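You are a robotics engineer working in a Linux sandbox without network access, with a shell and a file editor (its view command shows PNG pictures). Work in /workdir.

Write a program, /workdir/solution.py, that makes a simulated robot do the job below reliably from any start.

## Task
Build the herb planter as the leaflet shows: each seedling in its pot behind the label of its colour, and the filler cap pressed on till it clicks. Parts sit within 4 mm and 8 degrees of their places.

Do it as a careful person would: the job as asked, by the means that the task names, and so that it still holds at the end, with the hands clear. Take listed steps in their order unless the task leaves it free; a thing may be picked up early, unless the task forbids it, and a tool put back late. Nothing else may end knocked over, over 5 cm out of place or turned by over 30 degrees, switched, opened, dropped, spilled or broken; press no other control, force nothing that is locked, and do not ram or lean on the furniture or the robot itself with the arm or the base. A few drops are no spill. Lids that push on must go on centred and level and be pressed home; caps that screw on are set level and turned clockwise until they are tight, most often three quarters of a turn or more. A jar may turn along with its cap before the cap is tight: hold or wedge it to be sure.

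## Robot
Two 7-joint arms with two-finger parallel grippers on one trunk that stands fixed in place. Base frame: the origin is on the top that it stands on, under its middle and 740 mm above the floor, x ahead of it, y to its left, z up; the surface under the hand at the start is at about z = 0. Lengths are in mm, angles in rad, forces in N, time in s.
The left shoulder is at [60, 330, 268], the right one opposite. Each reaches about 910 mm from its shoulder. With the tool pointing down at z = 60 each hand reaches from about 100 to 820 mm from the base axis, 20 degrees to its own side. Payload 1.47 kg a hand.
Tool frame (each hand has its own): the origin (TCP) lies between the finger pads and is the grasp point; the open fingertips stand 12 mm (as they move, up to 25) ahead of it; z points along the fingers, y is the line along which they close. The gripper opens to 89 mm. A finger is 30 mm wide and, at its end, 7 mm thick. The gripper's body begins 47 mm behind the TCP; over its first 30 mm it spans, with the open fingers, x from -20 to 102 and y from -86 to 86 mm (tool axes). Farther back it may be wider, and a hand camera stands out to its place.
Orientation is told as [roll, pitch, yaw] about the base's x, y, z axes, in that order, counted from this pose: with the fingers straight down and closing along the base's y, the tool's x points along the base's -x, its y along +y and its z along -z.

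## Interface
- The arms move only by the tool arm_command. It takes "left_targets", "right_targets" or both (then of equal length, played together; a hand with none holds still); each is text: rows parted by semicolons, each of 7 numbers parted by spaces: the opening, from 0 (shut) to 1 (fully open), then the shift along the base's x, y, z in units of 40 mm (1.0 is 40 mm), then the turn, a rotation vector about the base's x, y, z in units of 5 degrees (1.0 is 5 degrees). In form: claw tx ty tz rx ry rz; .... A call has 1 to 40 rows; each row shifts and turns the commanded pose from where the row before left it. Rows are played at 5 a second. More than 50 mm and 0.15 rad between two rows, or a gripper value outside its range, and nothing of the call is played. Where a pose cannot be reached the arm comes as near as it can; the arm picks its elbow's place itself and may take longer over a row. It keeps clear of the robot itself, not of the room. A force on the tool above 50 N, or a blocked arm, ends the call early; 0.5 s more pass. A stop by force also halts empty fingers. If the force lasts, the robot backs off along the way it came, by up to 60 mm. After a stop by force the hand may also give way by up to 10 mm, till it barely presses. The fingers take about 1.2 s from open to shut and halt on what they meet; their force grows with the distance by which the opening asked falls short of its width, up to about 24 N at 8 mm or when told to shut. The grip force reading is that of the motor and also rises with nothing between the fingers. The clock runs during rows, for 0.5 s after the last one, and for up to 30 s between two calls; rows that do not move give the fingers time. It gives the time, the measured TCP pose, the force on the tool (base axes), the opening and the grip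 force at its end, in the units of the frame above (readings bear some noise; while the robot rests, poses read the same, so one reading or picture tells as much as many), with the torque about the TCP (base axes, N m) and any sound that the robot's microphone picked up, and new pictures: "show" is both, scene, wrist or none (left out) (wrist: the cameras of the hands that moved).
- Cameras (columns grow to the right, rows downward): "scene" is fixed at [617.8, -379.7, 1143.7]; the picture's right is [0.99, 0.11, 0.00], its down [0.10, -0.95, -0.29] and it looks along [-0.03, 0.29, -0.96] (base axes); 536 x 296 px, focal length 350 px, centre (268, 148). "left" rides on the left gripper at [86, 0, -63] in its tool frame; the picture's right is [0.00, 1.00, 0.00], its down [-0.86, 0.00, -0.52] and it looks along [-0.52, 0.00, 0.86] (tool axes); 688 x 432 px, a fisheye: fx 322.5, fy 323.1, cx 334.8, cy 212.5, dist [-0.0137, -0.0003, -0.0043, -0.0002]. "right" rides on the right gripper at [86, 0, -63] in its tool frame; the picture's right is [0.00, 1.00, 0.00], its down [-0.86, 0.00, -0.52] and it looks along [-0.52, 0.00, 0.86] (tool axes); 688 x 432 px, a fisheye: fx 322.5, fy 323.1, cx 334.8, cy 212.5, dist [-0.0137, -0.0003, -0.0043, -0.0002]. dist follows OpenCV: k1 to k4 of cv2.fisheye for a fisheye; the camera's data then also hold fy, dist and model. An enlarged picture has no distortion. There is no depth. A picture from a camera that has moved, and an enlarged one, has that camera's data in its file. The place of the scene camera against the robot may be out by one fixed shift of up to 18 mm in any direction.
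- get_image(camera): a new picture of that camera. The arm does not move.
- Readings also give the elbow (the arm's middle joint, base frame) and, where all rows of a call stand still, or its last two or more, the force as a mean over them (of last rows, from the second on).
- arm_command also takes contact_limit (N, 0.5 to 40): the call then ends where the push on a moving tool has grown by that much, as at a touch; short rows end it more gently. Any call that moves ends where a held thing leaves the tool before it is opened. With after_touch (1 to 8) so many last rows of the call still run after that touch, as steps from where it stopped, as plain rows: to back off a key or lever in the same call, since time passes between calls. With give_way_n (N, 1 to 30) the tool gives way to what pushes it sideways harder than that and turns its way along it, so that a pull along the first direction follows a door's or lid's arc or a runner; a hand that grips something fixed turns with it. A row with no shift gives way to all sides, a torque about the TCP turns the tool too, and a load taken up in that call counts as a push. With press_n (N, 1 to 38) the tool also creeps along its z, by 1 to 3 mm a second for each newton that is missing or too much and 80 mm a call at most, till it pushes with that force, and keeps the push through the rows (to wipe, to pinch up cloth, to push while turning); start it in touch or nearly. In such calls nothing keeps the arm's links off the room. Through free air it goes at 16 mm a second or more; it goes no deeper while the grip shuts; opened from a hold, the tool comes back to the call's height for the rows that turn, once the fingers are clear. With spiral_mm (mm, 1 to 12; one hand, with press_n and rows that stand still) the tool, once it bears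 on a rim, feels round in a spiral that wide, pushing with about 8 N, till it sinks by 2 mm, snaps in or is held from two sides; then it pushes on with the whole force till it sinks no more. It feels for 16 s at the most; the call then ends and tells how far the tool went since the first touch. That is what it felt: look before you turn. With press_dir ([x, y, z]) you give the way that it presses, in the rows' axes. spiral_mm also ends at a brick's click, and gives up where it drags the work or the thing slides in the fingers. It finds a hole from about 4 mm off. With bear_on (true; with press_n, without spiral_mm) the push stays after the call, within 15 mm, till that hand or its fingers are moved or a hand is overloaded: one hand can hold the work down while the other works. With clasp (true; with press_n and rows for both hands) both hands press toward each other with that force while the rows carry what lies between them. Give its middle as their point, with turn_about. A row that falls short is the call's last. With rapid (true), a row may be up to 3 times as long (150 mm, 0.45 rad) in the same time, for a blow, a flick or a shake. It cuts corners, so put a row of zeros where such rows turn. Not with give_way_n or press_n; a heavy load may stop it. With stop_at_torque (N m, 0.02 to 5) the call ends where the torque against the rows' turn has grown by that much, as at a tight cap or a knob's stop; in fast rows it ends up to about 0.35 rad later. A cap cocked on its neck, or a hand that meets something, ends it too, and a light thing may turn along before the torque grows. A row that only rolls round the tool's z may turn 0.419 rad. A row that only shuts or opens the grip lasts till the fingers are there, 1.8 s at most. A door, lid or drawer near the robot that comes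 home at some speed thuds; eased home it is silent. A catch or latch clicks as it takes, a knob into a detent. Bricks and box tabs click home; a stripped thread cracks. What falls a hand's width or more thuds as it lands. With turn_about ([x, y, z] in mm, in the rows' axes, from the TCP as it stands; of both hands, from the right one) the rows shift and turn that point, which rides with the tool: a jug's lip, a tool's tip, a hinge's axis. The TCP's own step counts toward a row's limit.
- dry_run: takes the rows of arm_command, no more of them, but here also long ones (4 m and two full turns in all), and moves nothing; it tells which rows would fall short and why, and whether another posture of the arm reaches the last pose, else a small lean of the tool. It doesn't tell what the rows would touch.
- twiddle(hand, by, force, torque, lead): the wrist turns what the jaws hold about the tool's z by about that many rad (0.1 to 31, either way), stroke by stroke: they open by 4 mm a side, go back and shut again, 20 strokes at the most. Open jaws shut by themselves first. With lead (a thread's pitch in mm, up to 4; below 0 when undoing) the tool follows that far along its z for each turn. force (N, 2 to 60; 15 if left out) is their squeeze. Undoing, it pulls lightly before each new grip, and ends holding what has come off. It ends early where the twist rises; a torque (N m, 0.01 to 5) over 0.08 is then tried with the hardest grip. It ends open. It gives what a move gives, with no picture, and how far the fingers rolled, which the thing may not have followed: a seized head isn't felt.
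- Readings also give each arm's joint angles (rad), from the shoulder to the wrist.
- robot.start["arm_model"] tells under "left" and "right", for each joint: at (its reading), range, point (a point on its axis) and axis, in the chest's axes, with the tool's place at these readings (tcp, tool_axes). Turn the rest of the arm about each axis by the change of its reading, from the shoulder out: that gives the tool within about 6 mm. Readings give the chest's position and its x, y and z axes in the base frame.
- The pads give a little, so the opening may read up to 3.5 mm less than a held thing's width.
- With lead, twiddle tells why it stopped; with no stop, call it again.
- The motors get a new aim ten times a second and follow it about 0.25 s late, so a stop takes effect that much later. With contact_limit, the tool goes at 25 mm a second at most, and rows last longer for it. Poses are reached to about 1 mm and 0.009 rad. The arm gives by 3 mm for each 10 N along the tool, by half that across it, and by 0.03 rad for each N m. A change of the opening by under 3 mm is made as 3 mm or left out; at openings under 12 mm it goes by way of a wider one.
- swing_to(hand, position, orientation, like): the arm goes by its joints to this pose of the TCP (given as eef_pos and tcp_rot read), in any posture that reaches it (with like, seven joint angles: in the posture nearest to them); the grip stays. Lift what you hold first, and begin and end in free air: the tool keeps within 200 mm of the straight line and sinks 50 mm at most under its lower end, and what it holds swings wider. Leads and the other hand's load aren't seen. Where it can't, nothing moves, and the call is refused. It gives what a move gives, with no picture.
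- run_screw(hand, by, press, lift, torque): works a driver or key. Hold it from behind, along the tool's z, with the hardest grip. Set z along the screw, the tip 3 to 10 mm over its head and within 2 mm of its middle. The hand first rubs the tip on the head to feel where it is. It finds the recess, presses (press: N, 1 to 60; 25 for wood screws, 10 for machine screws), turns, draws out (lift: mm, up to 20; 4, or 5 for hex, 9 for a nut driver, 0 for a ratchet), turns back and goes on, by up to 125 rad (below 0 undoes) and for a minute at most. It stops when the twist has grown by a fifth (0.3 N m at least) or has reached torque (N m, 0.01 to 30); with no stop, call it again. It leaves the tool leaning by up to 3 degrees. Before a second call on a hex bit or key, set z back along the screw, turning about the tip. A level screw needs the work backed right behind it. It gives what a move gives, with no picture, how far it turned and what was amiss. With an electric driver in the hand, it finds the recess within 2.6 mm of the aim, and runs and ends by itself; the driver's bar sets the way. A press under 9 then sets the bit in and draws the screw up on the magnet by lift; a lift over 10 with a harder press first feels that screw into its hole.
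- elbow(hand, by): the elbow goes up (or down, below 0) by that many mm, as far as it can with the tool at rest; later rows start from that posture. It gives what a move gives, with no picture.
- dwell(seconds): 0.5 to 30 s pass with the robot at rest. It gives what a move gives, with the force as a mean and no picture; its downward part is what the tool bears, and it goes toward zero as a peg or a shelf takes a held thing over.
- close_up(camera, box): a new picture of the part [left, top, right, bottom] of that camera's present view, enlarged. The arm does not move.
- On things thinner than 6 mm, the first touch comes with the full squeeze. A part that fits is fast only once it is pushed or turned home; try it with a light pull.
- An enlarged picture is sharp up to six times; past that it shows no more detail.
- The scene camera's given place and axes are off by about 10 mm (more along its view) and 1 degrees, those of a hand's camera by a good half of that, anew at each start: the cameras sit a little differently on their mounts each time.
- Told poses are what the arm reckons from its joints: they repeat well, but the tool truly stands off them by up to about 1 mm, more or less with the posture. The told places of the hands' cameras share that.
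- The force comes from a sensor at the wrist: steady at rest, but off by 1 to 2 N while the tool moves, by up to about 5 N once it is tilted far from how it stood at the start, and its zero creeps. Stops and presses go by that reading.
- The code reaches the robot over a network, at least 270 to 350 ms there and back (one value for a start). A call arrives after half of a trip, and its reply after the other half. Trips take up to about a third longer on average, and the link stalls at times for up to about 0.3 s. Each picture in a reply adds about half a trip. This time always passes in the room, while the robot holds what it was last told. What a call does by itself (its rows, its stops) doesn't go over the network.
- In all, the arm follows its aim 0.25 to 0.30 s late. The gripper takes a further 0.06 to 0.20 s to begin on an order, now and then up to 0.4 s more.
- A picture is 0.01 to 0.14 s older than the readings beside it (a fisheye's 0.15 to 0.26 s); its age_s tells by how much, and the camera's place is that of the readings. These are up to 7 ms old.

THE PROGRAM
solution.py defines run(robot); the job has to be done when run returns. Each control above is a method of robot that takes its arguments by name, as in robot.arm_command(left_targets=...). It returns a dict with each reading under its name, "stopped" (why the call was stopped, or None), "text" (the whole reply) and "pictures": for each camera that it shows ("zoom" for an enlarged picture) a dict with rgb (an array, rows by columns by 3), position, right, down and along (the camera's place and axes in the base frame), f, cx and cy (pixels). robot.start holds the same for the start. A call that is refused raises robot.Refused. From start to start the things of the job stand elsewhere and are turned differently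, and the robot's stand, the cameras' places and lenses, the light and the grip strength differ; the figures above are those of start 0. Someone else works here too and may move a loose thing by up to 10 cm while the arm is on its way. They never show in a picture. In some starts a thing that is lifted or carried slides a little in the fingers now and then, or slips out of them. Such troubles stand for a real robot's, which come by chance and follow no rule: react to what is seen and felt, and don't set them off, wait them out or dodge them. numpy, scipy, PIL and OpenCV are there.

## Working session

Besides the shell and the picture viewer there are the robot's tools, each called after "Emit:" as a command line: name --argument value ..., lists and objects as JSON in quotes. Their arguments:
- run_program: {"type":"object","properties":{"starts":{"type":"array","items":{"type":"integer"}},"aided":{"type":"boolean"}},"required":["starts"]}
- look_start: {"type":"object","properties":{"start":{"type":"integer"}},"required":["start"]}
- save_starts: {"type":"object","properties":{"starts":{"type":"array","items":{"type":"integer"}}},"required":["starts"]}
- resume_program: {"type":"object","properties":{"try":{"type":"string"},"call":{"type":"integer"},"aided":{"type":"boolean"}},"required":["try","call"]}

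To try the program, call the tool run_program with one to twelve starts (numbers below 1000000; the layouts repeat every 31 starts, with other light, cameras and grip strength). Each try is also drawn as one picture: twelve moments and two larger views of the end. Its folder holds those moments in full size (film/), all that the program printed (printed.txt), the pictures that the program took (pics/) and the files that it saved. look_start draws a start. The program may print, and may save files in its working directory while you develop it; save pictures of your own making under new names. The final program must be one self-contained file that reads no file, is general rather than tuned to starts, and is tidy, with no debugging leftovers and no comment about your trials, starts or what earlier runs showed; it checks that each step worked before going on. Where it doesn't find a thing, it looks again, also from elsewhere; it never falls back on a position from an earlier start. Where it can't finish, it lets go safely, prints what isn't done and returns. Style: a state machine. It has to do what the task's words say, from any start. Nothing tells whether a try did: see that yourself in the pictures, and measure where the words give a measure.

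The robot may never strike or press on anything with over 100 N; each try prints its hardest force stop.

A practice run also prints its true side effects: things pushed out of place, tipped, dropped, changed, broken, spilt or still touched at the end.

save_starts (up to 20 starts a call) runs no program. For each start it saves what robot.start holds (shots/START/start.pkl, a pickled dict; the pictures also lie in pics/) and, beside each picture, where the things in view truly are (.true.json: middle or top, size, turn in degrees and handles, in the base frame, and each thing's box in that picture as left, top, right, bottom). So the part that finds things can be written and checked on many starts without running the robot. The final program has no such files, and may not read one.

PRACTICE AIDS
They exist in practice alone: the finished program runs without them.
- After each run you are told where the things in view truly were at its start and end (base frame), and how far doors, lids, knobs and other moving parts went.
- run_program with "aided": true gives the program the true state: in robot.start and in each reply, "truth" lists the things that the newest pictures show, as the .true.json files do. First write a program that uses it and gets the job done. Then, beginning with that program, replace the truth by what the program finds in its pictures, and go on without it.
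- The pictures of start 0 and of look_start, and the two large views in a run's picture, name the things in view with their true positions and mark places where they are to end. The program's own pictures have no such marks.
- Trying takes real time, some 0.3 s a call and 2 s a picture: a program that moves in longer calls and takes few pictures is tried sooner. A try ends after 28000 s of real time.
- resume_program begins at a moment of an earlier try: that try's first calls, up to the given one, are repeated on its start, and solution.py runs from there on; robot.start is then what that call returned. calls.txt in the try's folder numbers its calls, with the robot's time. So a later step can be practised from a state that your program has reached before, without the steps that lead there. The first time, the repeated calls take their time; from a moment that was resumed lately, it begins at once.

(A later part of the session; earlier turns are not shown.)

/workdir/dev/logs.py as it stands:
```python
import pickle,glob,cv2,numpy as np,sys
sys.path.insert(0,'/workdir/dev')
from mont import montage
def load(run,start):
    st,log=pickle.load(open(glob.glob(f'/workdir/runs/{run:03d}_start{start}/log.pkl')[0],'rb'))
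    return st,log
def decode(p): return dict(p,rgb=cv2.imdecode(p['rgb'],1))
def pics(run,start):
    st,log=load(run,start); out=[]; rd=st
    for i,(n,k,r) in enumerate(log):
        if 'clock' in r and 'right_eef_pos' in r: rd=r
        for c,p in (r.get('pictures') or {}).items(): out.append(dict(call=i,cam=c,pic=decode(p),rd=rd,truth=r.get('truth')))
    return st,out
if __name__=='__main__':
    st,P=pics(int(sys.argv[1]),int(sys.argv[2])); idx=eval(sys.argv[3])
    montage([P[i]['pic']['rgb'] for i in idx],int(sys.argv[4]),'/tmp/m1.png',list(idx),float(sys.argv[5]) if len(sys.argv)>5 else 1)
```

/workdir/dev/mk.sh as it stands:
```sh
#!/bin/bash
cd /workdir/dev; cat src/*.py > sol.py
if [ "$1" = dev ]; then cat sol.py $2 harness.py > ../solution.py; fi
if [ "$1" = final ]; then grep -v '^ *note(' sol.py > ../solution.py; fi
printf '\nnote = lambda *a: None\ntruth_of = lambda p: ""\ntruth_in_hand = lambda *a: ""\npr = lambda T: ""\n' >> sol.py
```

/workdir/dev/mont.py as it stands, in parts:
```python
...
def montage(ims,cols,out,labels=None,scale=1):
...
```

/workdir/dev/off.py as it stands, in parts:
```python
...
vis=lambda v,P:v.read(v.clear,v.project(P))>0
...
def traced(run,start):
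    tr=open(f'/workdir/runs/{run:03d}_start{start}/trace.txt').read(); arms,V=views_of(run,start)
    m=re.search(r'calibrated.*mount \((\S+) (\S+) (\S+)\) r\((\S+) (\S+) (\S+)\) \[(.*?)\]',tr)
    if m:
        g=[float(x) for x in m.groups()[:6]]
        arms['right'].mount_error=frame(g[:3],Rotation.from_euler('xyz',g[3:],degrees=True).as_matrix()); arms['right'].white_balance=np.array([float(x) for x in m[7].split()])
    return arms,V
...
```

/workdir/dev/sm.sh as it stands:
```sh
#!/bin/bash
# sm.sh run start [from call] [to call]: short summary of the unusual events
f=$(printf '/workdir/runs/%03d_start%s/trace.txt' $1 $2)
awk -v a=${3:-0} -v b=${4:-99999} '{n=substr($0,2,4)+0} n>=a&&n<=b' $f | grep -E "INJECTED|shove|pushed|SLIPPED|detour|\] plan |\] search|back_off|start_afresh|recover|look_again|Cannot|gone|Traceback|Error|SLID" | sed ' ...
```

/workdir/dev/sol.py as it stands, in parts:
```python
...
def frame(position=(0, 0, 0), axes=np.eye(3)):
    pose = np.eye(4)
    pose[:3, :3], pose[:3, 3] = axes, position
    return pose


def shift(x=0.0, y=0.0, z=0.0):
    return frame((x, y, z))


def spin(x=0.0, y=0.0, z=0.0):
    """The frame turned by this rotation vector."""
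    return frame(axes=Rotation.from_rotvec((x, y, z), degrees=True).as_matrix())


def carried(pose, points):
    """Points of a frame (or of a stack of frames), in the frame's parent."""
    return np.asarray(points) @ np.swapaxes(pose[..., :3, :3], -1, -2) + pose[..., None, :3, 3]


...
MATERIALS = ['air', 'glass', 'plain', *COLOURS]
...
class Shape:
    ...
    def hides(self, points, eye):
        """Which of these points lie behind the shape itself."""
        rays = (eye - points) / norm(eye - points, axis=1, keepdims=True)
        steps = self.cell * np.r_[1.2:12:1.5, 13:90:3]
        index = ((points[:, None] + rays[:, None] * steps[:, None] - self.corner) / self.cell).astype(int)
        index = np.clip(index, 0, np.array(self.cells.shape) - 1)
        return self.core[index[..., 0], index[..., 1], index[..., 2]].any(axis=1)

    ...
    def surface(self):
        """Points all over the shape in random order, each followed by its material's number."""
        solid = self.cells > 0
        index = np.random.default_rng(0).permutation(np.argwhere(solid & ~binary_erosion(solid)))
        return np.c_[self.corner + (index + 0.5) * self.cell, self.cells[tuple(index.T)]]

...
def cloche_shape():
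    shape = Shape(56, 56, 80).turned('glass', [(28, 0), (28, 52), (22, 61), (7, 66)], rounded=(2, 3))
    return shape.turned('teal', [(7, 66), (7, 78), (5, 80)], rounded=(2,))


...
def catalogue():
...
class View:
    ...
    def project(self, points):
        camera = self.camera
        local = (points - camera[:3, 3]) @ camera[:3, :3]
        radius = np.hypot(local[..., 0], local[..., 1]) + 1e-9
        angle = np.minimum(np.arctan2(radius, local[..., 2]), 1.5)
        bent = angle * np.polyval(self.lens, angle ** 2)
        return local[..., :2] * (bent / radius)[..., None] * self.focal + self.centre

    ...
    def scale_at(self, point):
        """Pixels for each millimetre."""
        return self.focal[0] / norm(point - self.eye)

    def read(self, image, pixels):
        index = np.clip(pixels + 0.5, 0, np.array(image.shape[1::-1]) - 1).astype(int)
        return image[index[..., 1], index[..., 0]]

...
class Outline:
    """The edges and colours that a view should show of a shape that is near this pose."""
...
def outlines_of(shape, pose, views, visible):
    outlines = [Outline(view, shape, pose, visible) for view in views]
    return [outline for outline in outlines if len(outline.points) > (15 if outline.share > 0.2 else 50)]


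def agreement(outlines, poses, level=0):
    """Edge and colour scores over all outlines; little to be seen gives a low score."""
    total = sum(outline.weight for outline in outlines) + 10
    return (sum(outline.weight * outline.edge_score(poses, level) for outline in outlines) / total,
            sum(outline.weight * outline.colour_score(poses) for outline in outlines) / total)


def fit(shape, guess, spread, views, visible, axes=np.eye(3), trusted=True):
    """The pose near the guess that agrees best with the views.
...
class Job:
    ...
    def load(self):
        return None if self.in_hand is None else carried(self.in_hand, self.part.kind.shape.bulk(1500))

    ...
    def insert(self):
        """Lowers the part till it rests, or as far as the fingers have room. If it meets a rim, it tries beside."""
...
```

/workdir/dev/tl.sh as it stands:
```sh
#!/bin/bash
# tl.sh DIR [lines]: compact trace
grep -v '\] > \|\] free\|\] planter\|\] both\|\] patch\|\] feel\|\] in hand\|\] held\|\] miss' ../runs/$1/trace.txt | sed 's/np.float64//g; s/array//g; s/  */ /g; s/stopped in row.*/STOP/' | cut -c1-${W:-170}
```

```bash
cd /workdir/runs; for f in 018*/trace.txt 024*/trace.txt 026*/trace.txt; do awk -v f=$f '/\] plan /{k=$0} /\] held/{if(k~/plan deck/){s=$0; sub(/.*held/,"",s); t=k; sub(/.*take/,"",t); print substr(f,1,11), substr(s,1,100), substr(t,1,48)}}' $f; done | head -30; for f in 018*/trace.txt 026*/trace.txt; do grep -m1 "check trough" $f | cut -c1-150; grep -m2 "\] planter" $f | tail -1; done
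```

```text
018_start10  (-0.1 -0.1 0.1) r(0.0 -0.1 -0.1) E0.78 C0.68 TRUE-est [-0.2  0.1 -0.7] tilt 0/0  (440.0 55.6 41.8) r(-0.0 0.2 -90.1) leave (436.
018_start10  (-0.1 -0.1 0.2) r(-0.0 0.1 -0.2) E0.77 C0.68 TRUE-est [ 0.1 -0.2 -0.8] tilt 0/0  (438.5 42.2 41.6) r(-0.0 0.0 -90.2) leave (436.
018_start12  (-0.0 -0.5 0.0) r(-0.1 0.4 0.0) E0.79 C0.79 TRUE-est [ 0.2 -0.2 -0.1] tilt 0/1  (440.8 55.1 42.3) r(0.1 0.2 -90.0) leave (445.4
018_start12  (-0.0 -0.1 0.2) r(-0.1 0.0 -0.0) E0.80 C0.78 TRUE-est [ 0.3 -0.6 -0.2] tilt 0/0  (440.9 55.7 41.9) r(-0.1 -0.0 -90.3) leave (445
018_start13  (-0.0 -0.4 0.0) r(-0.3 -0.1 0.0) E0.80 C0.77 TRUE-est [0.3 0.7 0.2] tilt 0/0  (439.1 54.7 42.5) r(-0.1 0.1 -90.0) leave (442.
018_start8/  (0.3 0.1 0.2) r(-0.0 0.3 0.1) E0.81 C0.76 TRUE-est [-0.4  0.5  0.5] tilt 0/0  (439.2 55.5 42.3) r(-0.0 0.2 -89.9) leave (436.
018_start9/  (0.4 -0.4 0.2) r(-0.2 0.2 0.1) E0.82 C0.68 TRUE-est [0.1 0.3 0. ] tilt 0/0  (439.5 54.4 41.7) r(0.0 0.1 -89.9) leave (449.2
024_start15  (0.0 -0.1 0.4) r(0.2 0.2 0.1) E0.81 C0.78   (439.7 54.5 41.3) r(-0.1 0.2 -90.0) leave (439.
024_start16  (0.3 -0.1 0.1) r(-0.2 -0.1 0.2) E0.79 C0.75   (438.7 54.3 42.0) r(0.0 -0.1 -89.8) leave (431.
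024_start17  (0.5 0.1 -0.0) r(-0.1 -0.0 0.0) E0.80 C0.75   (443.6 56.9 42.3) r(-0.2 0.1 -90.1) leave (440.
024_start18  (0.0 0.1 -0.0) r(-0.1 -0.1 -0.3) E0.79 C0.81   (440.0 56.0 42.4) r(-0.0 0.4 -90.0) leave (446.
024_start19  (0.3 -0.1 0.2) r(0.0 0.4 -0.0) E0.81 C0.75   (439.9 54.5 41.7) r(-0.0 0.2 -90.1) leave (441.
026_start20  (0.1 -0.0 0.1) r(0.1 0.1 -0.0) E0.79 C0.79 TRUE-est [-0.2 -1.1 -0.6] tilt 0/0  (441.7 55.6 42.3) r(0.2 0.3 -90.1) leave (441.7
026_start20  (0.1 0.0 -0.1) r(0.1 -0.3 -0.1) E0.74 C0.83 TRUE-est [-0.1 -0.7 -0.6] tilt 2/1  (441.8 -259.8 65.6) r(1.8 -0.1 -90.4) leave (44
026_start20  (0.0 0.1 0.1) r(-0.1 0.2 -0.1) E0.75 C0.86 TRUE-est [ 0.9 -1.1 -0.7] tilt 2/2  (441.9 -259.6 65.7) r(1.8 0.0 -90.2) leave (441
026_start20  (0.1 -0.0 0.1) r(-0.3 0.1 0.0) E0.73 C0.83 TRUE-est [-0.3 -1.3 -0.9] tilt 2/2  (442.5 -259.2 65.6) r(1.8 0.0 -90.5) leave (440
026_start20  (0.1 -0.2 -0.0) r(-0.0 0.0 -0.0) E0.75 C0.83 TRUE-est [ 0.4 -1.2 -0.7] tilt 2/2  (442.0 -259.4 65.5) r(1.8 0.0 -90.3) leave (441
026_start21  (0.1 -0.2 -0.0) r(0.2 -0.1 -0.1) E0.72 C0.74 TRUE-est [ 0.6 -0.2  0.2] tilt 0/0  (439.3 54.9 42.5) r(0.1 0.4 -90.0) leave (439.7
026_start24  (-0.0 -0.0 -0.2) r(0.1 -0.3 0.1) E0.78 C0.74 TRUE-est [-0.4  0.4 -0.5] tilt 0/0  (447.9 64.8 41.9) r(0.1 0.1 -91.0) leave (441.1
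026_start25  (0.2 -0.2 -0.0) r(-0.2 -0.3 0.1) E0.80 C0.70 TRUE-est [ 0.3 -0.3  0.3] tilt 0/0  (440.6 54.5 42.3) r(0.1 0.1 -90.0) leave (447.1
026_start25  (0.1 -0.1 -0.1) r(0.0 0.1 0.1) E0.74 C0.78 TRUE-est [ 0.2 -0.2  0.1] tilt 2/2  (448.8 -257.2 66.1) r(1.7 -0.1 -89.9) leave (44
026_start25  (0.1 -0.1 0.1) r(-0.0 0.2 0.2) E0.74 C0.79 TRUE-est [ 0.8 -0.3 -0.2] tilt 2/2  (448.9 -257.8 66.3) r(1.7 -0.1 -90.1) leave (44
[ 62  150s p18] check trough (-0.2 1.0 -0.3) r(-0.2 0.1 -0.0) off 1.1 E0.79 C0.90 truth [426.0, -278.0, 25.0] yaw 0.0 tilt 0
[105  236s p32] planter (426.7 -278.0 0.0) r(-0.4 -0.0 -0.0) E0.71 C0.52
[ 90  198s p26] check trough (-0.2 -0.7 0.3) r(-0.3 0.1 0.0) off 0.7 E0.83 C0.97 truth [434.0, -278.0, 25.0] yaw 0.0 tilt 0
[133  281s p40] planter (434.8 -279.2 0.4) r(-0.4 0.0 -0.0) E0.67 C0.69
[ 62  138s p18] check trough (2.3 0.0 0.8) r(0.3 0.2 -0.5) off 2.6 E0.81 C0.96 truth [431.0, -281.0, 25.0] yaw 0.0 tilt 0
[ 78  163s p24] planter (430.1 -281.7 0.6) r(-0.5 0.1 -0.4) E0.68 C0.79
[ 63  140s p18] check trough (-0.6 1.4 1.0) r(0.6 0.1 -0.1) off 1.6 E0.82 C0.97 truth [424.0, -282.0, 25.0] yaw 0.0 tilt 0
[ 79  165s p24] planter (424.1 -282.0 0.6) r(-0.3 0.0 0.0) E0.65 C0.63
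[ 62  142s p18] check trough (0.6 0.9 0.9) r(0.9 0.0 -0.1) off 1.2 E0.83 C0.95 truth [437.0, -280.0, 25.0] yaw 180.0 tilt 0
[ 78  168s p24] planter (437.4 -281.1 0.1) r(-0.4 0.3 -0.2) E0.73 C0.24
[ 62  141s p18] check trough (-3.8 0.4 0.1) r(0.1 -0.0 -0.3) off 3.9 E0.83 C0.97 truth [430.0, -273.0, 25.0] yaw 0.0 tilt 0
[ 78  167s p24] planter (431.3 -273.9 0.1) r(-0.4 -0.1 -0.3) E0.69 C0.73
[ 63  147s p18] check trough (-1.6 2.2 1.1) r(1.0 -0.0 -0.3) off 2.6 E0.81 C0.97 truth [427.0, -279.0, 25.0] yaw 0.0 tilt 0
[ 79  174s p24] planter (427.3 -280.4 0.3) r(-0.3 0.1 0.3) E0.69 C0.92
[ 65  152s p19] check trough (1.2 3.5 1.5) r(1.5 -0.0 0.8) off 3.4 E0.79 C0.97 truth [427.0, -275.0, 25.0] yaw 1.0 tilt 0
[ 81  178s p25] planter (428.6 -274.9 -0.1) r(-0.4 0.1 0.7) E0.64 C0.57
[192  495s p59] check trough (-0.4 -0.2 -0.4) r(-0.6 -0.2 0.6) off 0.6 E0.75 C0.86 truth [437.0, -270.0, 25.0] yaw 0.0 tilt 0
[208  521s p65] planter (438.3 -271.6 0.7) r(-0.4 0.2 -0.3) E0.64 C0.49
```

```bash
cd /workdir/dev; cat > /tmp/a1.py <<'EOF'
import sys; sys.path.insert(0,'/workdir/dev')
from off import *
for run,start,rng in ((26,20,range(75,83)),(26,20,range(160,168)),(26,25,range(205,213)),(26,21,range(75,83))):
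    st,log=load(run,start); print(run,start)
    for i in rng:
        n,k,r=log[i]
        if 'right_eef_pos' in r: print(i,n,r['right_eef_pos'],np.degrees(r['right_tcp_rot']).round(1),r['right_contact_force'],r['right_moment'],r['right_gripper_width'],[ (t['centre'],t['tilt']) for t in (r.get('truth') or []) if ('deck' in t['name'] or 'trough' in t['name']) and r.get('pictures')])
        else: print(i,n,[ (t['centre'],t['tilt']) for t in (r.get('truth') or []) if ('deck' in t['name'] or 'trough' in t['name']) and r.get('pictures')])
EOF
python3 /tmp/a1.py; grep -B3 -A12 -m1 "insert (0, 0) early 0.0 short 3.1" ../runs/026_start20/trace.txt | cut -c1-200 | head -8
```

```text
26 20
75 get_image [([430.0, -273.0, 25.0], 0), ([431.0, -272.0, 73.0], 1)]
76 arm_command [440.9, -259.1, 74.1] [ -0.1  -0.3 -90.4] [-0.1, 0.0, -1.4] [0.02, -0.03, -0.01] 27.5 []
77 get_image [([430.0, -273.0, 25.0], 0), ([430.0, -272.0, 64.0], 0)]
78 arm_command [441.4, -261.6, 74.1] [ -0.1  -0.3 -90.5] [0.0, 0.1, -1.7] [0.02, -0.01, -0.01] 27.5 []
79 arm_command [441.9, -260.7, 65.4] [  0.4  -0.3 -90.5] [0.3, 0.2, 0.2] [-0.02, 0.02, 0.01] 27.5 []
80 arm_command [441.8, -260.8, 65.4] [  0.4  -0.3 -90.5] [-0.1, 0.1, -0.3] [-0.02, -0.02, -0.01] 47.9 []
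81 arm_command [440.9, -260.7, 135.5] [ -0.2  -0.6 -90. ] [-0.1, -0.1, -0.3] [0.01, -0.01, -0.01] 47.9 []
82 get_image [([430.0, -273.0, 25.0], 0), ([431.0, -274.0, 56.0], 2)]
26 20
160 arm_command [441.0, -260.1, 73.1] [  0.   -0.4 -90.6] [0.1, 0.2, -1.9] [-0.01, -0.01, -0.01] 27.5 []
161 get_image [([430.0, -273.0, 25.0], 0), ([430.0, -273.0, 64.0], 1)]
162 arm_command [442.0, -260.3, 73.2] [  0.   -0.4 -90.6] [0.1, 0.2, -1.5] [-0.01, 0.0, -0.01] 27.5 []
163 arm_command [441.9, -260.3, 65.3] [  0.6  -0.3 -90.5] [-0.2, 0.0, -0.3] [0.01, -0.16, 0.01] 27.5 []
164 arm_command [442.1, -260.1, 65.2] [  0.   -0.6 -90.5] [-0.1, 0.3, -0.6] [-0.06, -0.01, -0.02] 47.6 []
165 arm_command [441.6, -260.3, 134.9] [  0.   -0.7 -90.5] [0.2, 0.3, -0.5] [-0.05, 0.02, -0.02] 47.6 []
166 get_image [([430.0, -273.0, 25.0], 0), ([431.0, -273.0, 56.0], 2)]
167 dry_run []
26 25
205 get_image [([437.0, -270.0, 25.0], 0), ([437.0, -271.0, 71.0], 1)]
206 arm_command [448.7, -258.0, 73.6] [ -0.5  -0.3 -90.2] [0.2, -0.4, -1.8] [0.09, 0.04, -0.01] 27.6 []
207 get_image [([437.0, -270.0, 25.0], 0), ([438.0, -271.0, 64.0], 0)]
208 arm_command [448.7, -257.9, 73.7] [ -0.5  -0.3 -90.2] [0.2, -0.4, -2.0] [0.09, 0.04, -0.01] 27.6 []
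209 arm_command [449.6, -257.6, 65.7] [  0.1  -0.5 -90.1] [0.4, -0.4, -0.4] [0.18, -0.17, 0.01] 27.6 []
210 arm_command [449.3, -257.6, 65.6] [ -0.6  -0.4 -90.1] [0.1, -0.6, -0.4] [0.08, 0.03, -0.01] 48.1 []
211 arm_command [448.9, -257.1, 135.4] [ -0.6  -0.4 -90.1] [0.1, -0.4, -0.5] [0.06, 0.03, -0.01] 48.1 []
212 get_image [([437.0, -270.0, 25.0], 0), ([439.0, -271.0, 56.0], 2)]
26 21
75 arm_command [439.8, -265.2, 83.7] [  0.   -0.8 -89.8] [-0.2, 0.2, -1.6] [0.01, -0.04, 0.01] 27.5 []
76 get_image [([427.0, -279.0, 25.0], 0), ([430.0, -279.0, 74.0], 0)]
77 arm_command [438.7, -265.7, 74.1] [ -0.1  -0.8 -89.7] [-0.3, 0.4, -1.6] [-0.04, -0.05, 0.01] 27.5 []
78 get_image [([427.0, -279.0, 25.0], 0), ([428.0, -280.0, 64.0], 0)]
79 arm_command [437.6, -265.0, 73.5] [ -0.1  -0.9 -89.8] [-0.3, 0.2, -1.5] [0.0, -0.04, 0.01] 27.5 []
80 arm_command [438.4, -265.8, 62.1] [ -0.1  -0.7 -89.7] [-0.5, 0.4, 0.4] [-0.15, 0.11, 0.0] 27.5 []
81 arm_command [437.7, -265.2, 62.0] [ -0.1  -0.7 -89.7] [0.0, 0.4, 0.0] [-0.05, -0.01, 0.01] 48.1 []
82 arm_command [437.5, -265.0, 132.1] [ -0.2  -0.9 -89.8] [-0.4, 0.3, 0.3] [-0.04, -0.06, 0.0] 48.1 []
[ 78  167s p24] miss [ 0.21 -1.12 -0.08] askew 0.3
[ 79  169s p24] > insert
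[ 80  171s p24] descend 14.3 left 5.6 F [0.3 0.2 0.2] stopped in row 8 (right hand): the force on the tool changed by as muc None
[ 80  171s p24] insert (0, 0) early 0.0 short 3.1
[ 80  171s p24] > release
[ 82  176s p24] > check
[ 83  176s p25] planter (431.2 -273.5 -0.3) r(-0.2 -0.0 -0.3) E0.70 C0.30
[ 83  176s p25] check deck (1.2 -0.3 3.5) r(0.1 -1.8 -0.1) off 3.7 E0.69 C0.94 truth [431.0, -274.0, 56.0] yaw 0.0 tilt 2
```

```bash
cd /workdir/dev; W=190 ./sm.sh 26 25 | grep -v "search [a-z ]* [0-9] [0-9]* \[\]" | cut -c1-190 | head -90
```

```text
[ 41 76s p11] search trough 1 11 [(([431., -97., 35.]), 0, (0.7))]
[ 41 76s p11] search pot 3 11 [(([ 226., -119., 30.]), 0, (0.77)), (([226., 71., 30.]), 0, (0.77)), (([217., -23., 23.]), 1, (0.57))]
[ 41 76s p11] search cloche 3 11 [(([ 158., -218., 40.]), 1, (0.56))]
[ 41 76s p11] search gauge 1 11 [(([765., 25., 49.]), 1, (0.47))]
[ 41 76s p11] search cap 1 11 [(([752., -70., 21.]), 0, (0.73))]
[ 41 76s p11] search green seedling 1 11 [(([638., -27., 45.]), 0, (0.82))]
[ 41 76s p11] search green label 1 11 [(([ 693., -120., 32.]), 1, (0.5))]
[ 41 76s p11] search purple seedling 1 11 [(([ 621., -119., 45.]), 0, (0.85))]
[ 41 76s p11] search purple label 1 11 [(([693., 70., 31.]), 0, (0.45))]
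[ 41 76s p11] search yellow seedling 1 11 [(([621., 70., 45.]), 0, (0.8))]
[ 41 76s p11] search yellow label 1 11 [(([693., -25., 31.]), 1, (0.57))]
[ 87 227s p26] search cloche 2 3 [(([ 39., 139., 45.]), 10, (0.48))]
[171 451s p52] plan trough [431. -97. 35.] cost 0.0 w 11 take (430.7 -147.1 43.6) r(0.0 0.1 180.0) leave (436.0 -321.6 33.1) r(0.0 0.0 179.4) 4
[193 495s p59] plan deck [431. 41. 32.] cost 0.2 w 28 take (440.6 54.5 42.3) r(0.1 0.1 -90.0) leave (447.1 -257.5 61.8) r(-0.2 0.6 -90.0) 2
[220 541s p68] plan deck [ 439. -271. 56.] cost 0.6 w 28 take (448.8 -257.2 66.1) r(1.7 -0.1 -89.9) leave (447.5 -257.4 62.2) r(-0.0 0.2 -90.1) 2
[248 598s p77] plan deck [ 439. -272. 56.] cost 0.6 w 28 take (448.9 -257.8 66.3) r(1.7 -0.1 -90.1) leave (447.2 -257.1 62.4) r(0.1 0.2 -90.1) 2
[270 643s p84] plan pot [226. 71. 30.] cost 0.1 w 49 take (225.4 70.6 61.1) r(0.3 0.4 -135.0) leave (343.1 -257.9 73.1) r(-0.1 0.1 -135.1) 174
[290 679s p91] plan pot [217. -23. 23.] cost 0.3 w 49 take (217.9 -23.5 53.9) r(-1.0 -0.0 -135.0) leave (413.5 -257.5 73.6) r(-0.1 0.1 -135.1) 164
[292 684s p92] search pot 1 1 [(([225., -24., 30.]), 0, (0.79))]
[293 684s p92] plan pot [225. -24. 30.] cost 0.0 w 49 take (225.3 -24.6 61.3) r(-0.0 0.4 -135.0) leave (413.5 -257.5 73.6) r(-0.1 0.1 -135.1) 169
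[314 718s p99] plan pot [ 226. -119. 30.] cost 0.6 w 49 take (227.2 -117.6 63.7) r(0.3 -9.7 -135.0) leave (485.1 -256.1 75.1) r(0.1 -10.1 -135.1) 146
[335 754s p106] plan green seedling [638. -27. 45.] cost 0.4 w 32 take (638.2 -27.6 70.0) r(0.0 0.3 -135.0) leave (343.8 -257.5 84.5) r(0.1 -0.1 -135.1) 130
[355 789s p113] plan purple seedling [ 621. -119. 45.] cost 0.5 w 32 take (620.6 -119.5 69.6) r(0.0 -0.1 165.0) leave (413.7 -257.5 84.8) r(-0.1 -0.0 164.9) 170
[365 807s p117] feel 29.6 1.4 SLIPPED
[365 807s p117] > recover
[375 825s p120] search purple seedling 1 3 [(([ 621., -120., 45.]), 0, (0.8))]
[376 825s p120] plan purple seedling [ 621. -120. 45.] cost 0.5 w 32 take (620.6 -119.7 69.8) r(-0.0 -0.2 -180.0) leave (413.7 -257.5 84.8) r(-0.1 0.0 179.9) 170
[397 868s p127] plan yellow seedling [621. 70. 45.] cost 1.1 w 32 take (618.3 69.1 71.9) r(-0.1 10.1 -150.0) leave (481.8 -259.1 87.1) r(-0.2 10.1 -150.2) 110
[417 904s p134] plan cloche [ 39. 139. 45.] cost 0.7 w 14 take (32.1 145.0 95.2) r(0.6 -10.1 -45.1) leave (343.6 -257.5 139.2) r(0.0 0.1 -75.1) 270
[421 915s p136] search cloche 2 1 [(([ 42., 222., 38.]), 1, (0.65))]
[422 915s p136] plan cloche [ 158. -218. 40.] cost 1.6 w 14 take (164.0 -212.7 94.8) r(-0.4 -30.7 -134.8) leave (349.0 -252.1 142.8) r(-0.1 -30.0 -135.0) 119
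[444 952s p143] plan cloche [ 42. 222. 38.] cost 2.5 w 14 take (46.6 216.1 92.7) r(1.0 -30.1 119.5) leave (417.2 -264.2 143.0) r(-0.1 -30.1 119.9) 61
[531 1158s p171] search cloche 1 2 [(([175., 188., 29.]), 90, (0.34))]
[533 1158s p171] plan cloche [175. 188. 29.] cost 22.3 w 56 take (182.1 187.5 40.6) r(-33.5 -25.2 -58.3) leave (493.4 -267.5 85.3) r(0.2 60.1 -44.9) 2
[540 1184s p173] > back_off
[542 1185s p173] plan cloche [175. 188. 28.] cost 19.3 w 56 take (182.5 187.0 39.7) r(33.7 25.7 121.8) leave (493.4 -247.9 85.3) r(-0.3 -59.9 -134.8) 2
[625 1390s p200] search cloche 1 4 [(([158., 184., 26.]), 88, (0.36))]
[626 1390s p200] plan cloche [158. 184. 26.] cost 19.6 w 56 take (165.7 182.9 37.8) r(33.2 24.0 120.8) leave (493.4 -247.9 85.3) r(-0.3 -59.9 -134.8) 1
[720 1628s p231] search cloche 1 4 [(([158., 184., 27.]), 89, (0.36))]
[721 1628s p231] plan cloche [158. 184. 27.] cost 19.5 w 56 take (165.5 182.7 38.7) r(32.0 24.6 120.3) leave (493.4 -247.9 85.3) r(-0.3 -59.9 -134.8) 1
[820 1881s p264] search cloche 1 4 [(([158., 184., 27.]), 89, (0.36))]
[821 1881s p264] plan cloche [158. 184. 27.] cost 19.6 w 56 take (165.8 182.9 38.6) r(33.2 24.2 120.9) leave (493.4 -247.9 85.3) r(-0.3 -59.9 -134.8) 1
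[920 2131s p297] search cloche 1 4 [(([159., 184., 27.]), 89, (0.36))]
[921 2131s p297] plan cloche [159. 184. 27.] cost 19.9 w 56 take (165.9 182.7 39.1) r(33.5 25.1 121.1) leave (493.4 -247.9 85.3) r(-0.3 -59.9 -134.8) 1
[1019 2385s p330] search cloche 1 4 [(([159., 184., 26.]), 88, (0.36))]
[1020 2385s p330] plan cloche [159. 184. 26.] cost 19.3 w 56 take (166.1 182.9 38.4) r(33.1 23.8 121.0) leave (493.4 -247.9 85.3) r(-0.3 -59.9 -134.8) 1
[1036 2429s p336] in hand best E0.43 C0.35 (0.4 1.6 1.2) r(0.5 -1.0 -0.0) TRUE-est [-0.3 1.5 -0.1] tilt 1/0 SLID
[1042 2439s p337] plan green label [ 693. -120. 32.] cost 0.8 w 38 take (692.7 -121.8 63.9) r(0.2 9.4 -90.1) leave (343.2 -310.9 100.7) r(-0.0 9.9 -90.2) 20
[1067 2484s p344] plan purple label [693. 70. 31.] cost 3.4 w 38 take (692.9 63.4 65.2) r(0.2 29.7 -90.5) leave (412.5 -315.9 103.9) r(-0.2 30.2 -90.3) 8
[1089 2524s p351] plan yellow label [693. -25. 31.] cost 1.8 w 38 take (692.5 -29.4 65.0) r(0.1 19.0 -90.4) leave (482.6 -313.8 102.6) r(-0.2 20.0 -90.1) 17
[1111 2564s p358] plan gauge [765. 25. 49.] cost 1.6 w 15 take (757.5 23.0 93.7) r(0.1 30.6 -165.0) leave (534.0 -248.0 103.4) r(-0.5 30.1 -165.3) 59
[1132 2603s p365] plan cap [752. -70. 21.] cost 1.6 w 26 take (746.5 -69.5 49.4) r(0.1 20.0 -180.0) leave (537.6 -290.2 90.0) r(-0.1 19.9 134.9) 66
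```

```bash
cd /workdir/runs; for f in 01[5-9]*/trace.txt 02*/trace.txt; do awk '/\] plan /{k=$5" "$6; if($4!="plan")k=$6" "$7; if ($0~/label/) k="label"; else if($0~/seedling/) k="seedling"; else if($0~/cloche/) k="cloche"; else if($0~/ pot /) k="pot"; else if($0~/deck/) k="deck"; else if($0~/gauge/) k="gauge"; else if($0~/cap/) k="cap"; else k="trough"} /\] insert/{s=$0; sub(/.*insert /,"",s); sub(/ early.*/,"",s); last=s} /> release/{if(last!="")print k, last; last=""}' $f; done | sort | uniq -c
```

```text
      1  (0, 0)
     11 cap (0, 0)
      1 cap (0, 1.3)
      1 cloche (-1.8, 1.8)
     66 cloche (0, 0)
      3 cloche (0, 1.3)
      1 deck (0, -2.5)
     31 deck (0, 0)
      1 deck (1.3, 0)
     12 gauge (0, 0)
      4 label (-1.3, 0)
      2 label (-1.8, -1.8)
     10 label (0, -1.3)
     30 label (0, 0)
      2 label (0, 2.5)
      1 label (1.3, 0)
     76 pot (0, 0)
     75 seedling (0, 0)
     25 trough (0, 0)
```

```bash
cd /workdir/dev; W=200 ./tl.sh 026_start25 | awk '{n=substr($0,2,4)+0} (n>=531&&n<=548)||(n>=625&&n<=632)||(n>=720&&n<=726)||(n>=1019&&n<=1030)' | grep -v "search.*\[\]"; python3 - <<'EOF'
import sys; sys.path.insert(0,'/workdir/dev')
from off import *
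arms,V=traced(26,25)
last=None
for i,v in enumerate(V):
    c=[(t['centre'],t['yaw'],t['tilt']) for t in v.truth if 'cloche' in t['name'] and t['centre'][1]>150 and t['centre'][0]>90]
    if c and c!=last: print(i,c); last=c
EOF
```

```text
[531 1158s p171] search cloche 1 2 [(([175., 188., 29.]), 90, (0.34))]
[532 1158s p171] refused cost 19.0 (182.1 187.5 40.6) r(33.5 25.2 121.7) (493.4 -247.9 85.3) r(-0.3 -59.9 -134.8)
[533 1158s p171] plan cloche [175. 188. 29.] cost 22.3 w 56 take (182.1 187.5 40.6) r(-33.5 -25.2 -58.3) leave (493.4 -267.5 85.3) r(0.2 60.1 -44.9) 2
[536 1174s p172] look (185.7 149.1 27.5) r(-180.0 90.0 -74.3) E0.46 C0.52 truth [174.0, 188.0, 28.0] yaw 16.0 tilt 90
[538 1177s p173] look (186.0 149.1 27.7) r(-180.0 90.0 -74.3) E0.53 C0.57 truth [174.0, 188.0, 28.0] yaw 16.0 tilt 90
[540 1184s p173] descend 68.2 left 5.1 F [-0.2 -0.3 -0.3] STOP
[542 1185s p173] plan cloche [175. 188. 28.] cost 19.3 w 56 take (182.5 187.0 39.7) r(33.7 25.7 121.8) leave (493.4 -247.9 85.3) r(-0.3 -59.9 -134.8) 2
[545 1197s p174] look (174.4 146.4 28.0) r(0.0 90.0 104.3) E0.31 C0.33 truth [158.0, 183.0, 28.0] yaw 15.0 tilt 90
[625 1390s p200] search cloche 1 4 [(([158., 184., 26.]), 88, (0.36))]
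[626 1390s p200] plan cloche [158. 184. 26.] cost 19.6 w 56 take (165.7 182.9 37.8) r(33.2 24.0 120.8) leave (493.4 -247.9 85.3) r(-0.3 -59.9 -134.8) 1
[629 1408s p201] look (168.2 144.5 27.7) r(-0.0 89.9 104.2) E0.38 C0.46 truth [158.0, 183.0, 28.0] yaw 15.0 tilt 90
[631 1410s p202] look (168.7 144.8 27.5) r(-0.0 89.9 104.6) E0.42 C0.31 truth [158.0, 183.0, 28.0] yaw 15.0 tilt 90
[720 1628s p231] search cloche 1 4 [(([158., 184., 27.]), 89, (0.36))]
[721 1628s p231] plan cloche [158. 184. 27.] cost 19.5 w 56 take (165.5 182.7 38.7) r(32.0 24.6 120.3) leave (493.4 -247.9 85.3) r(-0.3 -59.9 -134.8) 1
[724 1644s p232] look (167.6 144.4 27.5) r(0.0 89.9 103.9) E0.36 C0.39 truth [158.0, 183.0, 28.0] yaw 15.0 tilt 90
[726 1646s p233] look (168.1 144.6 27.4) r(-0.0 89.9 104.0) E0.41 C0.35 truth [158.0, 183.0, 28.0] yaw 15.0 tilt 90
[1019 2385s p330] search cloche 1 4 [(([159., 184., 26.]), 88, (0.36))]
[1020 2385s p330] plan cloche [159. 184. 26.] cost 19.3 w 56 take (166.1 182.9 38.4) r(33.1 23.8 121.0) leave (493.4 -247.9 85.3) r(-0.3 -59.9 -134.8) 1
[1023 2402s p331] look (169.0 144.2 27.6) r(0.0 89.9 104.7) E0.34 C0.50 truth [158.0, 183.0, 28.0] yaw 15.0 tilt 90
[1025 2405s p332] look (168.8 144.1 27.4) r(-0.0 89.9 104.8) E0.40 C0.39 truth [158.0, 183.0, 28.0] yaw 15.0 tilt 90
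[1027 2411s p332] descend 68.4 left -0.2 F [ 0.3 -0.2 -1.3] None
[1028 2413s p332] shut 56.0 23.3 F [ 0.2 -0.1 -1. ] off [ 0.28 0.72 -0.39]
0 [([125.0, 186.0, 30.0], 134.0, 106)]
147 [([174.0, 188.0, 28.0], 16.0, 90)]
173 [([158.0, 183.0, 28.0], 15.0, 90)]
332 [([157.0, 183.0, 28.0], 15.0, 90)]
333 [([158.0, 183.0, 65.0], 15.0, 91)]
```

```bash
cd /workdir/dev; cat > /tmp/a2.py <<'EOF'
import sys; sys.path.insert(0,'/workdir/dev')
from off import *
arms,V=traced(26,25); print(arms['right'].white_balance)
tiles=[];names=[]
for i,v in enumerate(V):
    c=[t for t in v.truth if 'cloche' in t['name'] and t['centre'][1]>150 and t['centre'][0]>90]
    if not c or not (i<52 or i in(170,171,173,200,201)): continue
    p=np.array(c[0]['centre']); u=v.project(p[None])[0]; s=v.scale_at(p)
    if not (30<u[0]<658 and 30<u[1]<402) or s<0.7: continue
    h=int(60*s); im=cv2.getRectSubPix(v.rgb,(2*h,2*h),tuple(map(float,u))); tiles.append(cv2.resize(im,(200,200),interpolation=cv2.INTER_CUBIC)); names.append('%d s%.1f'%(i,s))
montage(tiles[-28:],7,'/tmp/m1.png',names[-28:],1); print(len(tiles))
EOF
python3 /tmp/a2.py
```

```text
[0.97 1.   1.03]
16
```

View /tmp/m1.png

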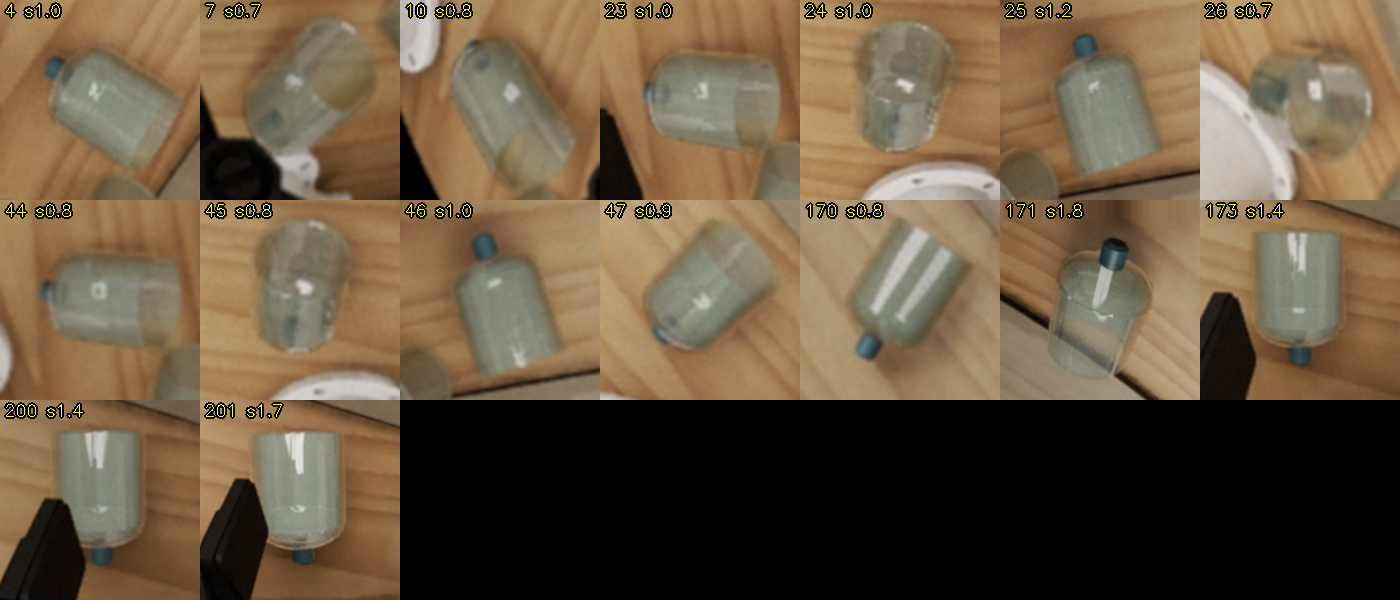

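```bash
cd /workdir/dev; grep -E "look|both" ../runs/026_start21/trace.txt | grep -E "tilt (90|[89][0-9])" | cut -c1-150; cat > /tmp/a3.py <<'EOF'
import sys; sys.path.insert(0,'/workdir/dev')
from off import *
tiles=[]
for run,start in ((26,21),(26,25)):
    arms,V=traced(run,start); tr=open(f'/workdir/runs/{run:03d}_start{start}/trace.txt').read()
    L=re.findall(r'p(\d+)\] look \((\S+) (\S+) (\S+)\) r\((\S+) (\S+) (\S+)\).*tilt 90',tr)
    for m in L[:2] if start==21 else L[1:5:3]:
        v=V[int(m[0])-1]; g=[float(x) for x in m[1:]]; P=frame(g[:3],Rotation.from_euler('xyz',g[3:],degrees=True).as_matrix())
        sh=cloche_shape(); p=carried(P,sh.middle)[0]; u=v.project(p[None])[0]; s=v.scale_at(p); h=int(55*s); Z=350/(2*h)
        im=cv2.resize(cv2.getRectSubPix(v.rgb,(2*h,2*h),tuple(map(float,u))),(350,350),interpolation=cv2.INTER_CUBIC); tiles.append(im.copy())
        o=Outline(v,sh,P,vis)
        for w in v.project(carried(P,o.points)): cv2.circle(im,tuple(int(round(x)) for x in (w-u)*Z+174.5),1,(255,0,255),-1)
        tiles.append(im)
montage(tiles,4,'/tmp/m1.png',['']*len(tiles),1)
EOF
python3 /tmp/a3.py
```

```text
[251  487s p82] look (108.8 143.2 27.5) r(-0.0 90.0 83.8) E0.43 C0.55 truth [114.0, 183.0, 28.0] yaw 174.0 tilt 90
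[253  490s p83] look (108.3 142.6 27.5) r(0.0 89.9 83.3) E0.41 C0.49 truth [114.0, 183.0, 28.0] yaw 174.0 tilt 90
```

View /tmp/m1.png

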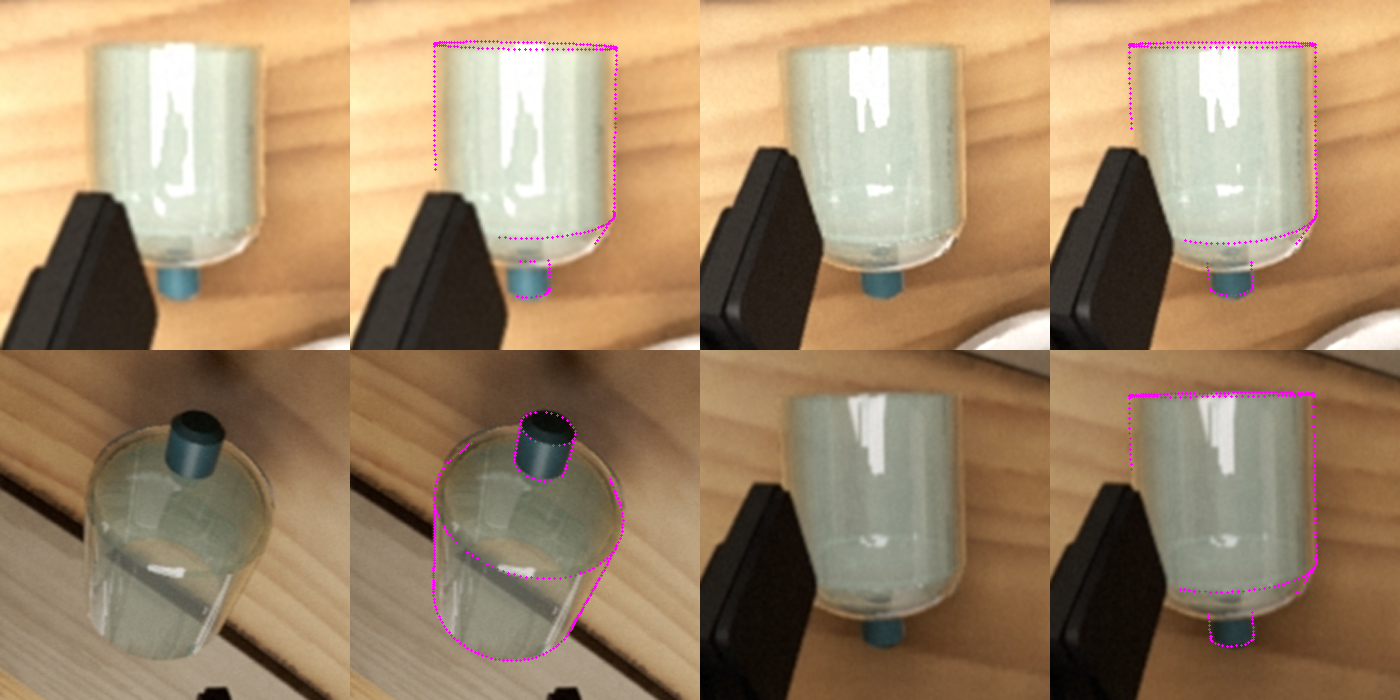

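```bash
cd /workdir/dev; ls ../runs | tr '\n' ' '; cat t9.py; cat > /tmp/a4.py <<'EOF'
import sys; sys.path.insert(0,'/workdir/dev')
from off import *
sh=cloche_shape(); G=sh.surface[sh.surface[:,3]==MATERIALS.index('glass'),:3][:1500]
def hsv(v):
    b=np.clip(cv2.GaussianBlur(v.rgb,(0,0),0.7)*v.arm.white_balance/255,0,1); return cv2.cvtColor(b.astype(np.float32),cv2.COLOR_RGB2HSV)
for run,start in ((26,25),(26,21),(26,20),(26,24),(18,8),(18,9),(18,10),(18,12),(18,13),(15,1),(15,3),(15,4),(15,5),(17,0),(17,7),(15,14)):
    arms,V=traced(run,start); out={'board':[],'table':[],'bgb':[],'bgt':[]}
    for v in V[:11]:
        H=hsv(v)
        for t in v.truth:
            if 'cloche' in t['name'] and t['tilt']<2:
                P=shift(*t['centre'])@shift(z=-40); eye=carried(inv(P),[v.eye])[0]; g=G[~sh.hides(G,eye)]; w=carried(P,g); w=w[vis(v,w)]
                if len(w)>100 and v.scale_at(w[0])>0.8:
                    k='board' if t['centre'][2]>45 else 'table'; out[k].append(v.read(H,v.project(w)))
        for k,pts in (('bgb',[(x,y,10) for x in (170,290) for y in range(-140,100,10)]),('bgt',[(x,y,0) for x in (200,300,400) for y in range(150,200,10)])):
            w=np.array(pts,float); w=w[vis(v,w)]
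            if len(w): out[k].append(v.read(H,v.project(w)))
    s='%d/%2d'%(run,start)
    for k,a in out.items():
        if a:
            a=np.vstack(a); s+=' | %s h%s s%s'%(k,np.percentile(a[:,0],(10,30,50,90)).round().astype(int),(100*np.percentile(a[:,1],(10,50,90))).round().astype(int))
    print(s.replace('  ',' ').replace('[ ','['))
EOF
python3 /tmp/a4.py
```

```text
002_start1 003_start0 004_start11 005_start11 006_start11 007_start0 007_start14 008_start10 008_start16 008_start2 008_start5 008_start7 008_start8 009_start11 009_start7 010_start0 010_start11 010_start2 010_start7 011_start14 012_start14 013_start0 013_start14 013_start7 014_start14 015_start1 015_start14 015_start3 015_start4 015_start5 015_start6 016_start0 016_start7 017_start0 017_start6 017_start7 018_start10 018_start12 018_start13 018_start8 018_start9 019_start8 020_start8 021_start8 022_start7 023_start7 024_start15 024_start16 024_start17 024_start18 024_start19 025_start20 025_start21 025_start22 025_start23 025_start24 025_start25 026_start20 026_start21 026_start24 026_start25 from off import *
verbose()
# initial mapping on recorded runs
for run,start in eval(sys.argv[1]):
    tr=open(f'/workdir/runs/{run:03d}_start{start}/trace.txt').read()
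    n=int(re.search(r'p(\d+)\] calibrated',tr)[1])
    arms,V=traced(run,start); V=V[:n]; K=catalogue(); room=Room(arms['right'],arms['left']); T=truths(V)
    sol.note=lambda *a:None
    t0=time.time(); room.search(K['deck'],V[:6]); mat=room.find_mat(V[:6]); room.find_stand(V[:6],mat)
    for k in K.values(): room.search(k,V)
    out=[]
    for p in room.parts:
        e,t=err(p,T); 
        if e is None or norm(e)>3.5 or p.score<0.5: out.append((p.kind.name,None if e is None else e.round().tolist(),round(float(p.score),2),round(tilt_of(p.pose))))
    print(run,start,len(room.parts),'%.0fs'%(time.time()-t0),[k.name for k in K.values() if room.missing(k)],out,flush=True)
26/25 | table h[32 35 36 65] s[11 38 48] | bgb h[20 34 35 194] s[7 25 65] | bgt h[34 36 36 38] s[36 40 45]
26/21 | board h[36 44 61 153] s[6 11 20] | table h[33 35 37 109] s[5 28 39] | bgb h[20 31 33 200] s[5 17 62] | bgt h[35 40 44 66] s[19 28 35]
26/20 | board h[36 44 56 122] s[7 15 25] | table h[33 35 37 87] s[8 32 42] | bgb h[20 34 35 39] s[12 18 52] | bgt h[34 36 37 38] s[30 36 41]
26/24 | board h[34 38 44 75] s[10 22 33] | bgb h[22 32 34 192] s[17 25 55] | bgt h[34 35 36 37] s[34 39 44]
18/ 8 | board h[36 42 51 108] s[8 17 26] | table h[32 34 36 71] s[10 33 47] | bgb h[20 34 35 79] s[2 23 53] | bgt h[33 35 36 38] s[34 39 44]
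18/ 9 | board h[33 37 43 75] s[10 23 33] | table h[31 34 36 59] s[11 36 45] | bgb h[20 32 34 37] s[8 24 54] | bgt h[34 36 37 38] s[34 38 44]
18/10 | board h[34 38 45 79] s[11 23 42] | bgb h[21 34 36 45] s[4 24 55] | bgt h[35 36 37 39] s[35 39 44]
18/12 | board h[38 48 63 130] s[8 14 24] | bgb h[20 35 37 197] s[5 20 65] | bgt h[35 36 37 38] s[32 36 41]
18/13 | board h[36 42 55 103] s[9 16 34] | table h[33 36 38 79] s[9 34 42] | bgb h[18 34 35 38] s[1 21 53] | bgt h[33 35 36 37] s[34 38 43]
15/ 1 | board h[37 45 56 100] s[8 16 25] | bgb h[20 33 35 38] s[5 21 51] | bgt h[34 36 36 38] s[33 37 42]
15/ 3 | board h[34 41 55 126] s[6 13 25] | bgb h[19 31 33 205] s[2 18 64] | bgt h[33 35 36 37] s[28 33 39]
15/ 4 | board h[36 42 51 107] s[7 17 28] | bgb h[19 34 35 40] s[7 20 57] | bgt h[35 36 37 38] s[32 36 41]
15/ 5 | board h[37 44 55 110] s[8 16 25] | table h[34 36 38 73] s[9 34 44] | bgb h[20 33 35 176] s[4 20 60] | bgt h[34 36 37 38] s[32 36 41]
17/ 0 | board h[37 44 61 128] s[7 14 32] | bgb h[21 36 38 185] s[3 17 51] | bgt h[36 37 38 39] s[29 32 38]
17/ 7 | board h[34 41 50 119] s[6 15 24] | bgb h[20 31 33 197] s[3 20 58] | bgt h[34 36 36 37] s[31 35 40]
15/14 | board h[33 40 47 80] s[10 21 32] | bgb h[19 31 33 194] s[7 26 66] | bgt h[34 36 36 37] s[35 40 45]
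```

```bash
cd /workdir/dev; cat > t30.py <<'EOF'
from off import *
# all (run,start) with lying/tilted cloches; score of best fit near the truth, per view
import glob,os
def true_fit(kind,t,v):
    best=None
    c=np.array(t['centre'])
    for yaw in (range(0,360,15) if t['tilt']>3 else (0,)):
        P=frame(c)@spin(z=yaw)@spin(y=t['tilt'])@shift(z=-40)
        e,col=agreement(outlines_of(kind.shape,P,v,vis),P,1)
        if best is None or e+col>best[0]: best=(e+col,P)
    return fit(kind.shape,best[1],(1.5,1.5,1,1,1,5),v,vis)
if __name__=='__main__':
  K=catalogue(); out=[]
  for d in sorted(glob.glob('/workdir/runs/0*/trace.txt')):
    run,start=int(d.split('/')[-2][:3]),int(d.split('/')[-2].split('start')[1])
    if run<13 or run in(19,20,21,22,23,24): continue
    arms,V=traced(run,start); seen={}
    for i,v in enumerate(V):
        for t in v.truth or []:
            if 'cloche' in t['name'] and t['centre'][2]<60 and (i<11 or t['tilt']>3):
                p=np.array(t['centre'])
                if v.scale_at(p)>0.8 and vis(v,p+np.array([[0,0,0],[30,30,0],[-30,30,0],[30,-30,0],[-30,-30,0]])).mean()>0.7: seen.setdefault((tuple(t['centre']),t['tilt']),[t,[]])[1].append(i)
    for key,(t,idx) in seen.items():
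        m=true_fit(K['cloche'],t,[V[i] for i in idx[:4]])
        out.append((run,start,t,idx[:8],m.pose))
        if t['tilt']>3: print(run,start,key,idx[:8],'E%.2f C%.2f'%(m.edges,m.colours),flush=True)
  pickle.dump(out,open('/tmp/cloches.pkl','wb'))
EOF
./mk.sh; timeout 560 python3 t30.py
```

```text
13 14 ((86.0, 224.0, 28.0), 90) [4, 34, 107, 108, 121, 122] E0.37 C0.56
13 7 ((95.0, 155.0, 44.0), 11) [4, 25, 26, 27, 28, 32, 88, 89] E0.62 C0.65
13 7 ((95.0, 155.0, 45.0), 11) [90] E0.64 C0.36Traceback (most recent call last):
  File "/workdir/dev/t30.py", line 17, in <module>
    arms,V=traced(run,start); seen={}
           ~~~~~~^^^^^^^^^^^
  File "/workdir/dev/off.py", line 51, in traced
    tr=open(f'/workdir/runs/{run:03d}_start{start}/trace.txt').read(); arms,V=views_of(run,start)
                                                                              ~~~~~~~~^^^^^^^^^^^
  File "/workdir/dev/off.py", line 10, in views_of
    a=arms[p['cam']]; a.take_in(p['rd']); v=View(a,p['pic']); v.truth=p['truth']; V.append(v)
      ~~~~^^^^^^^^^^
KeyError: 'scene'
```

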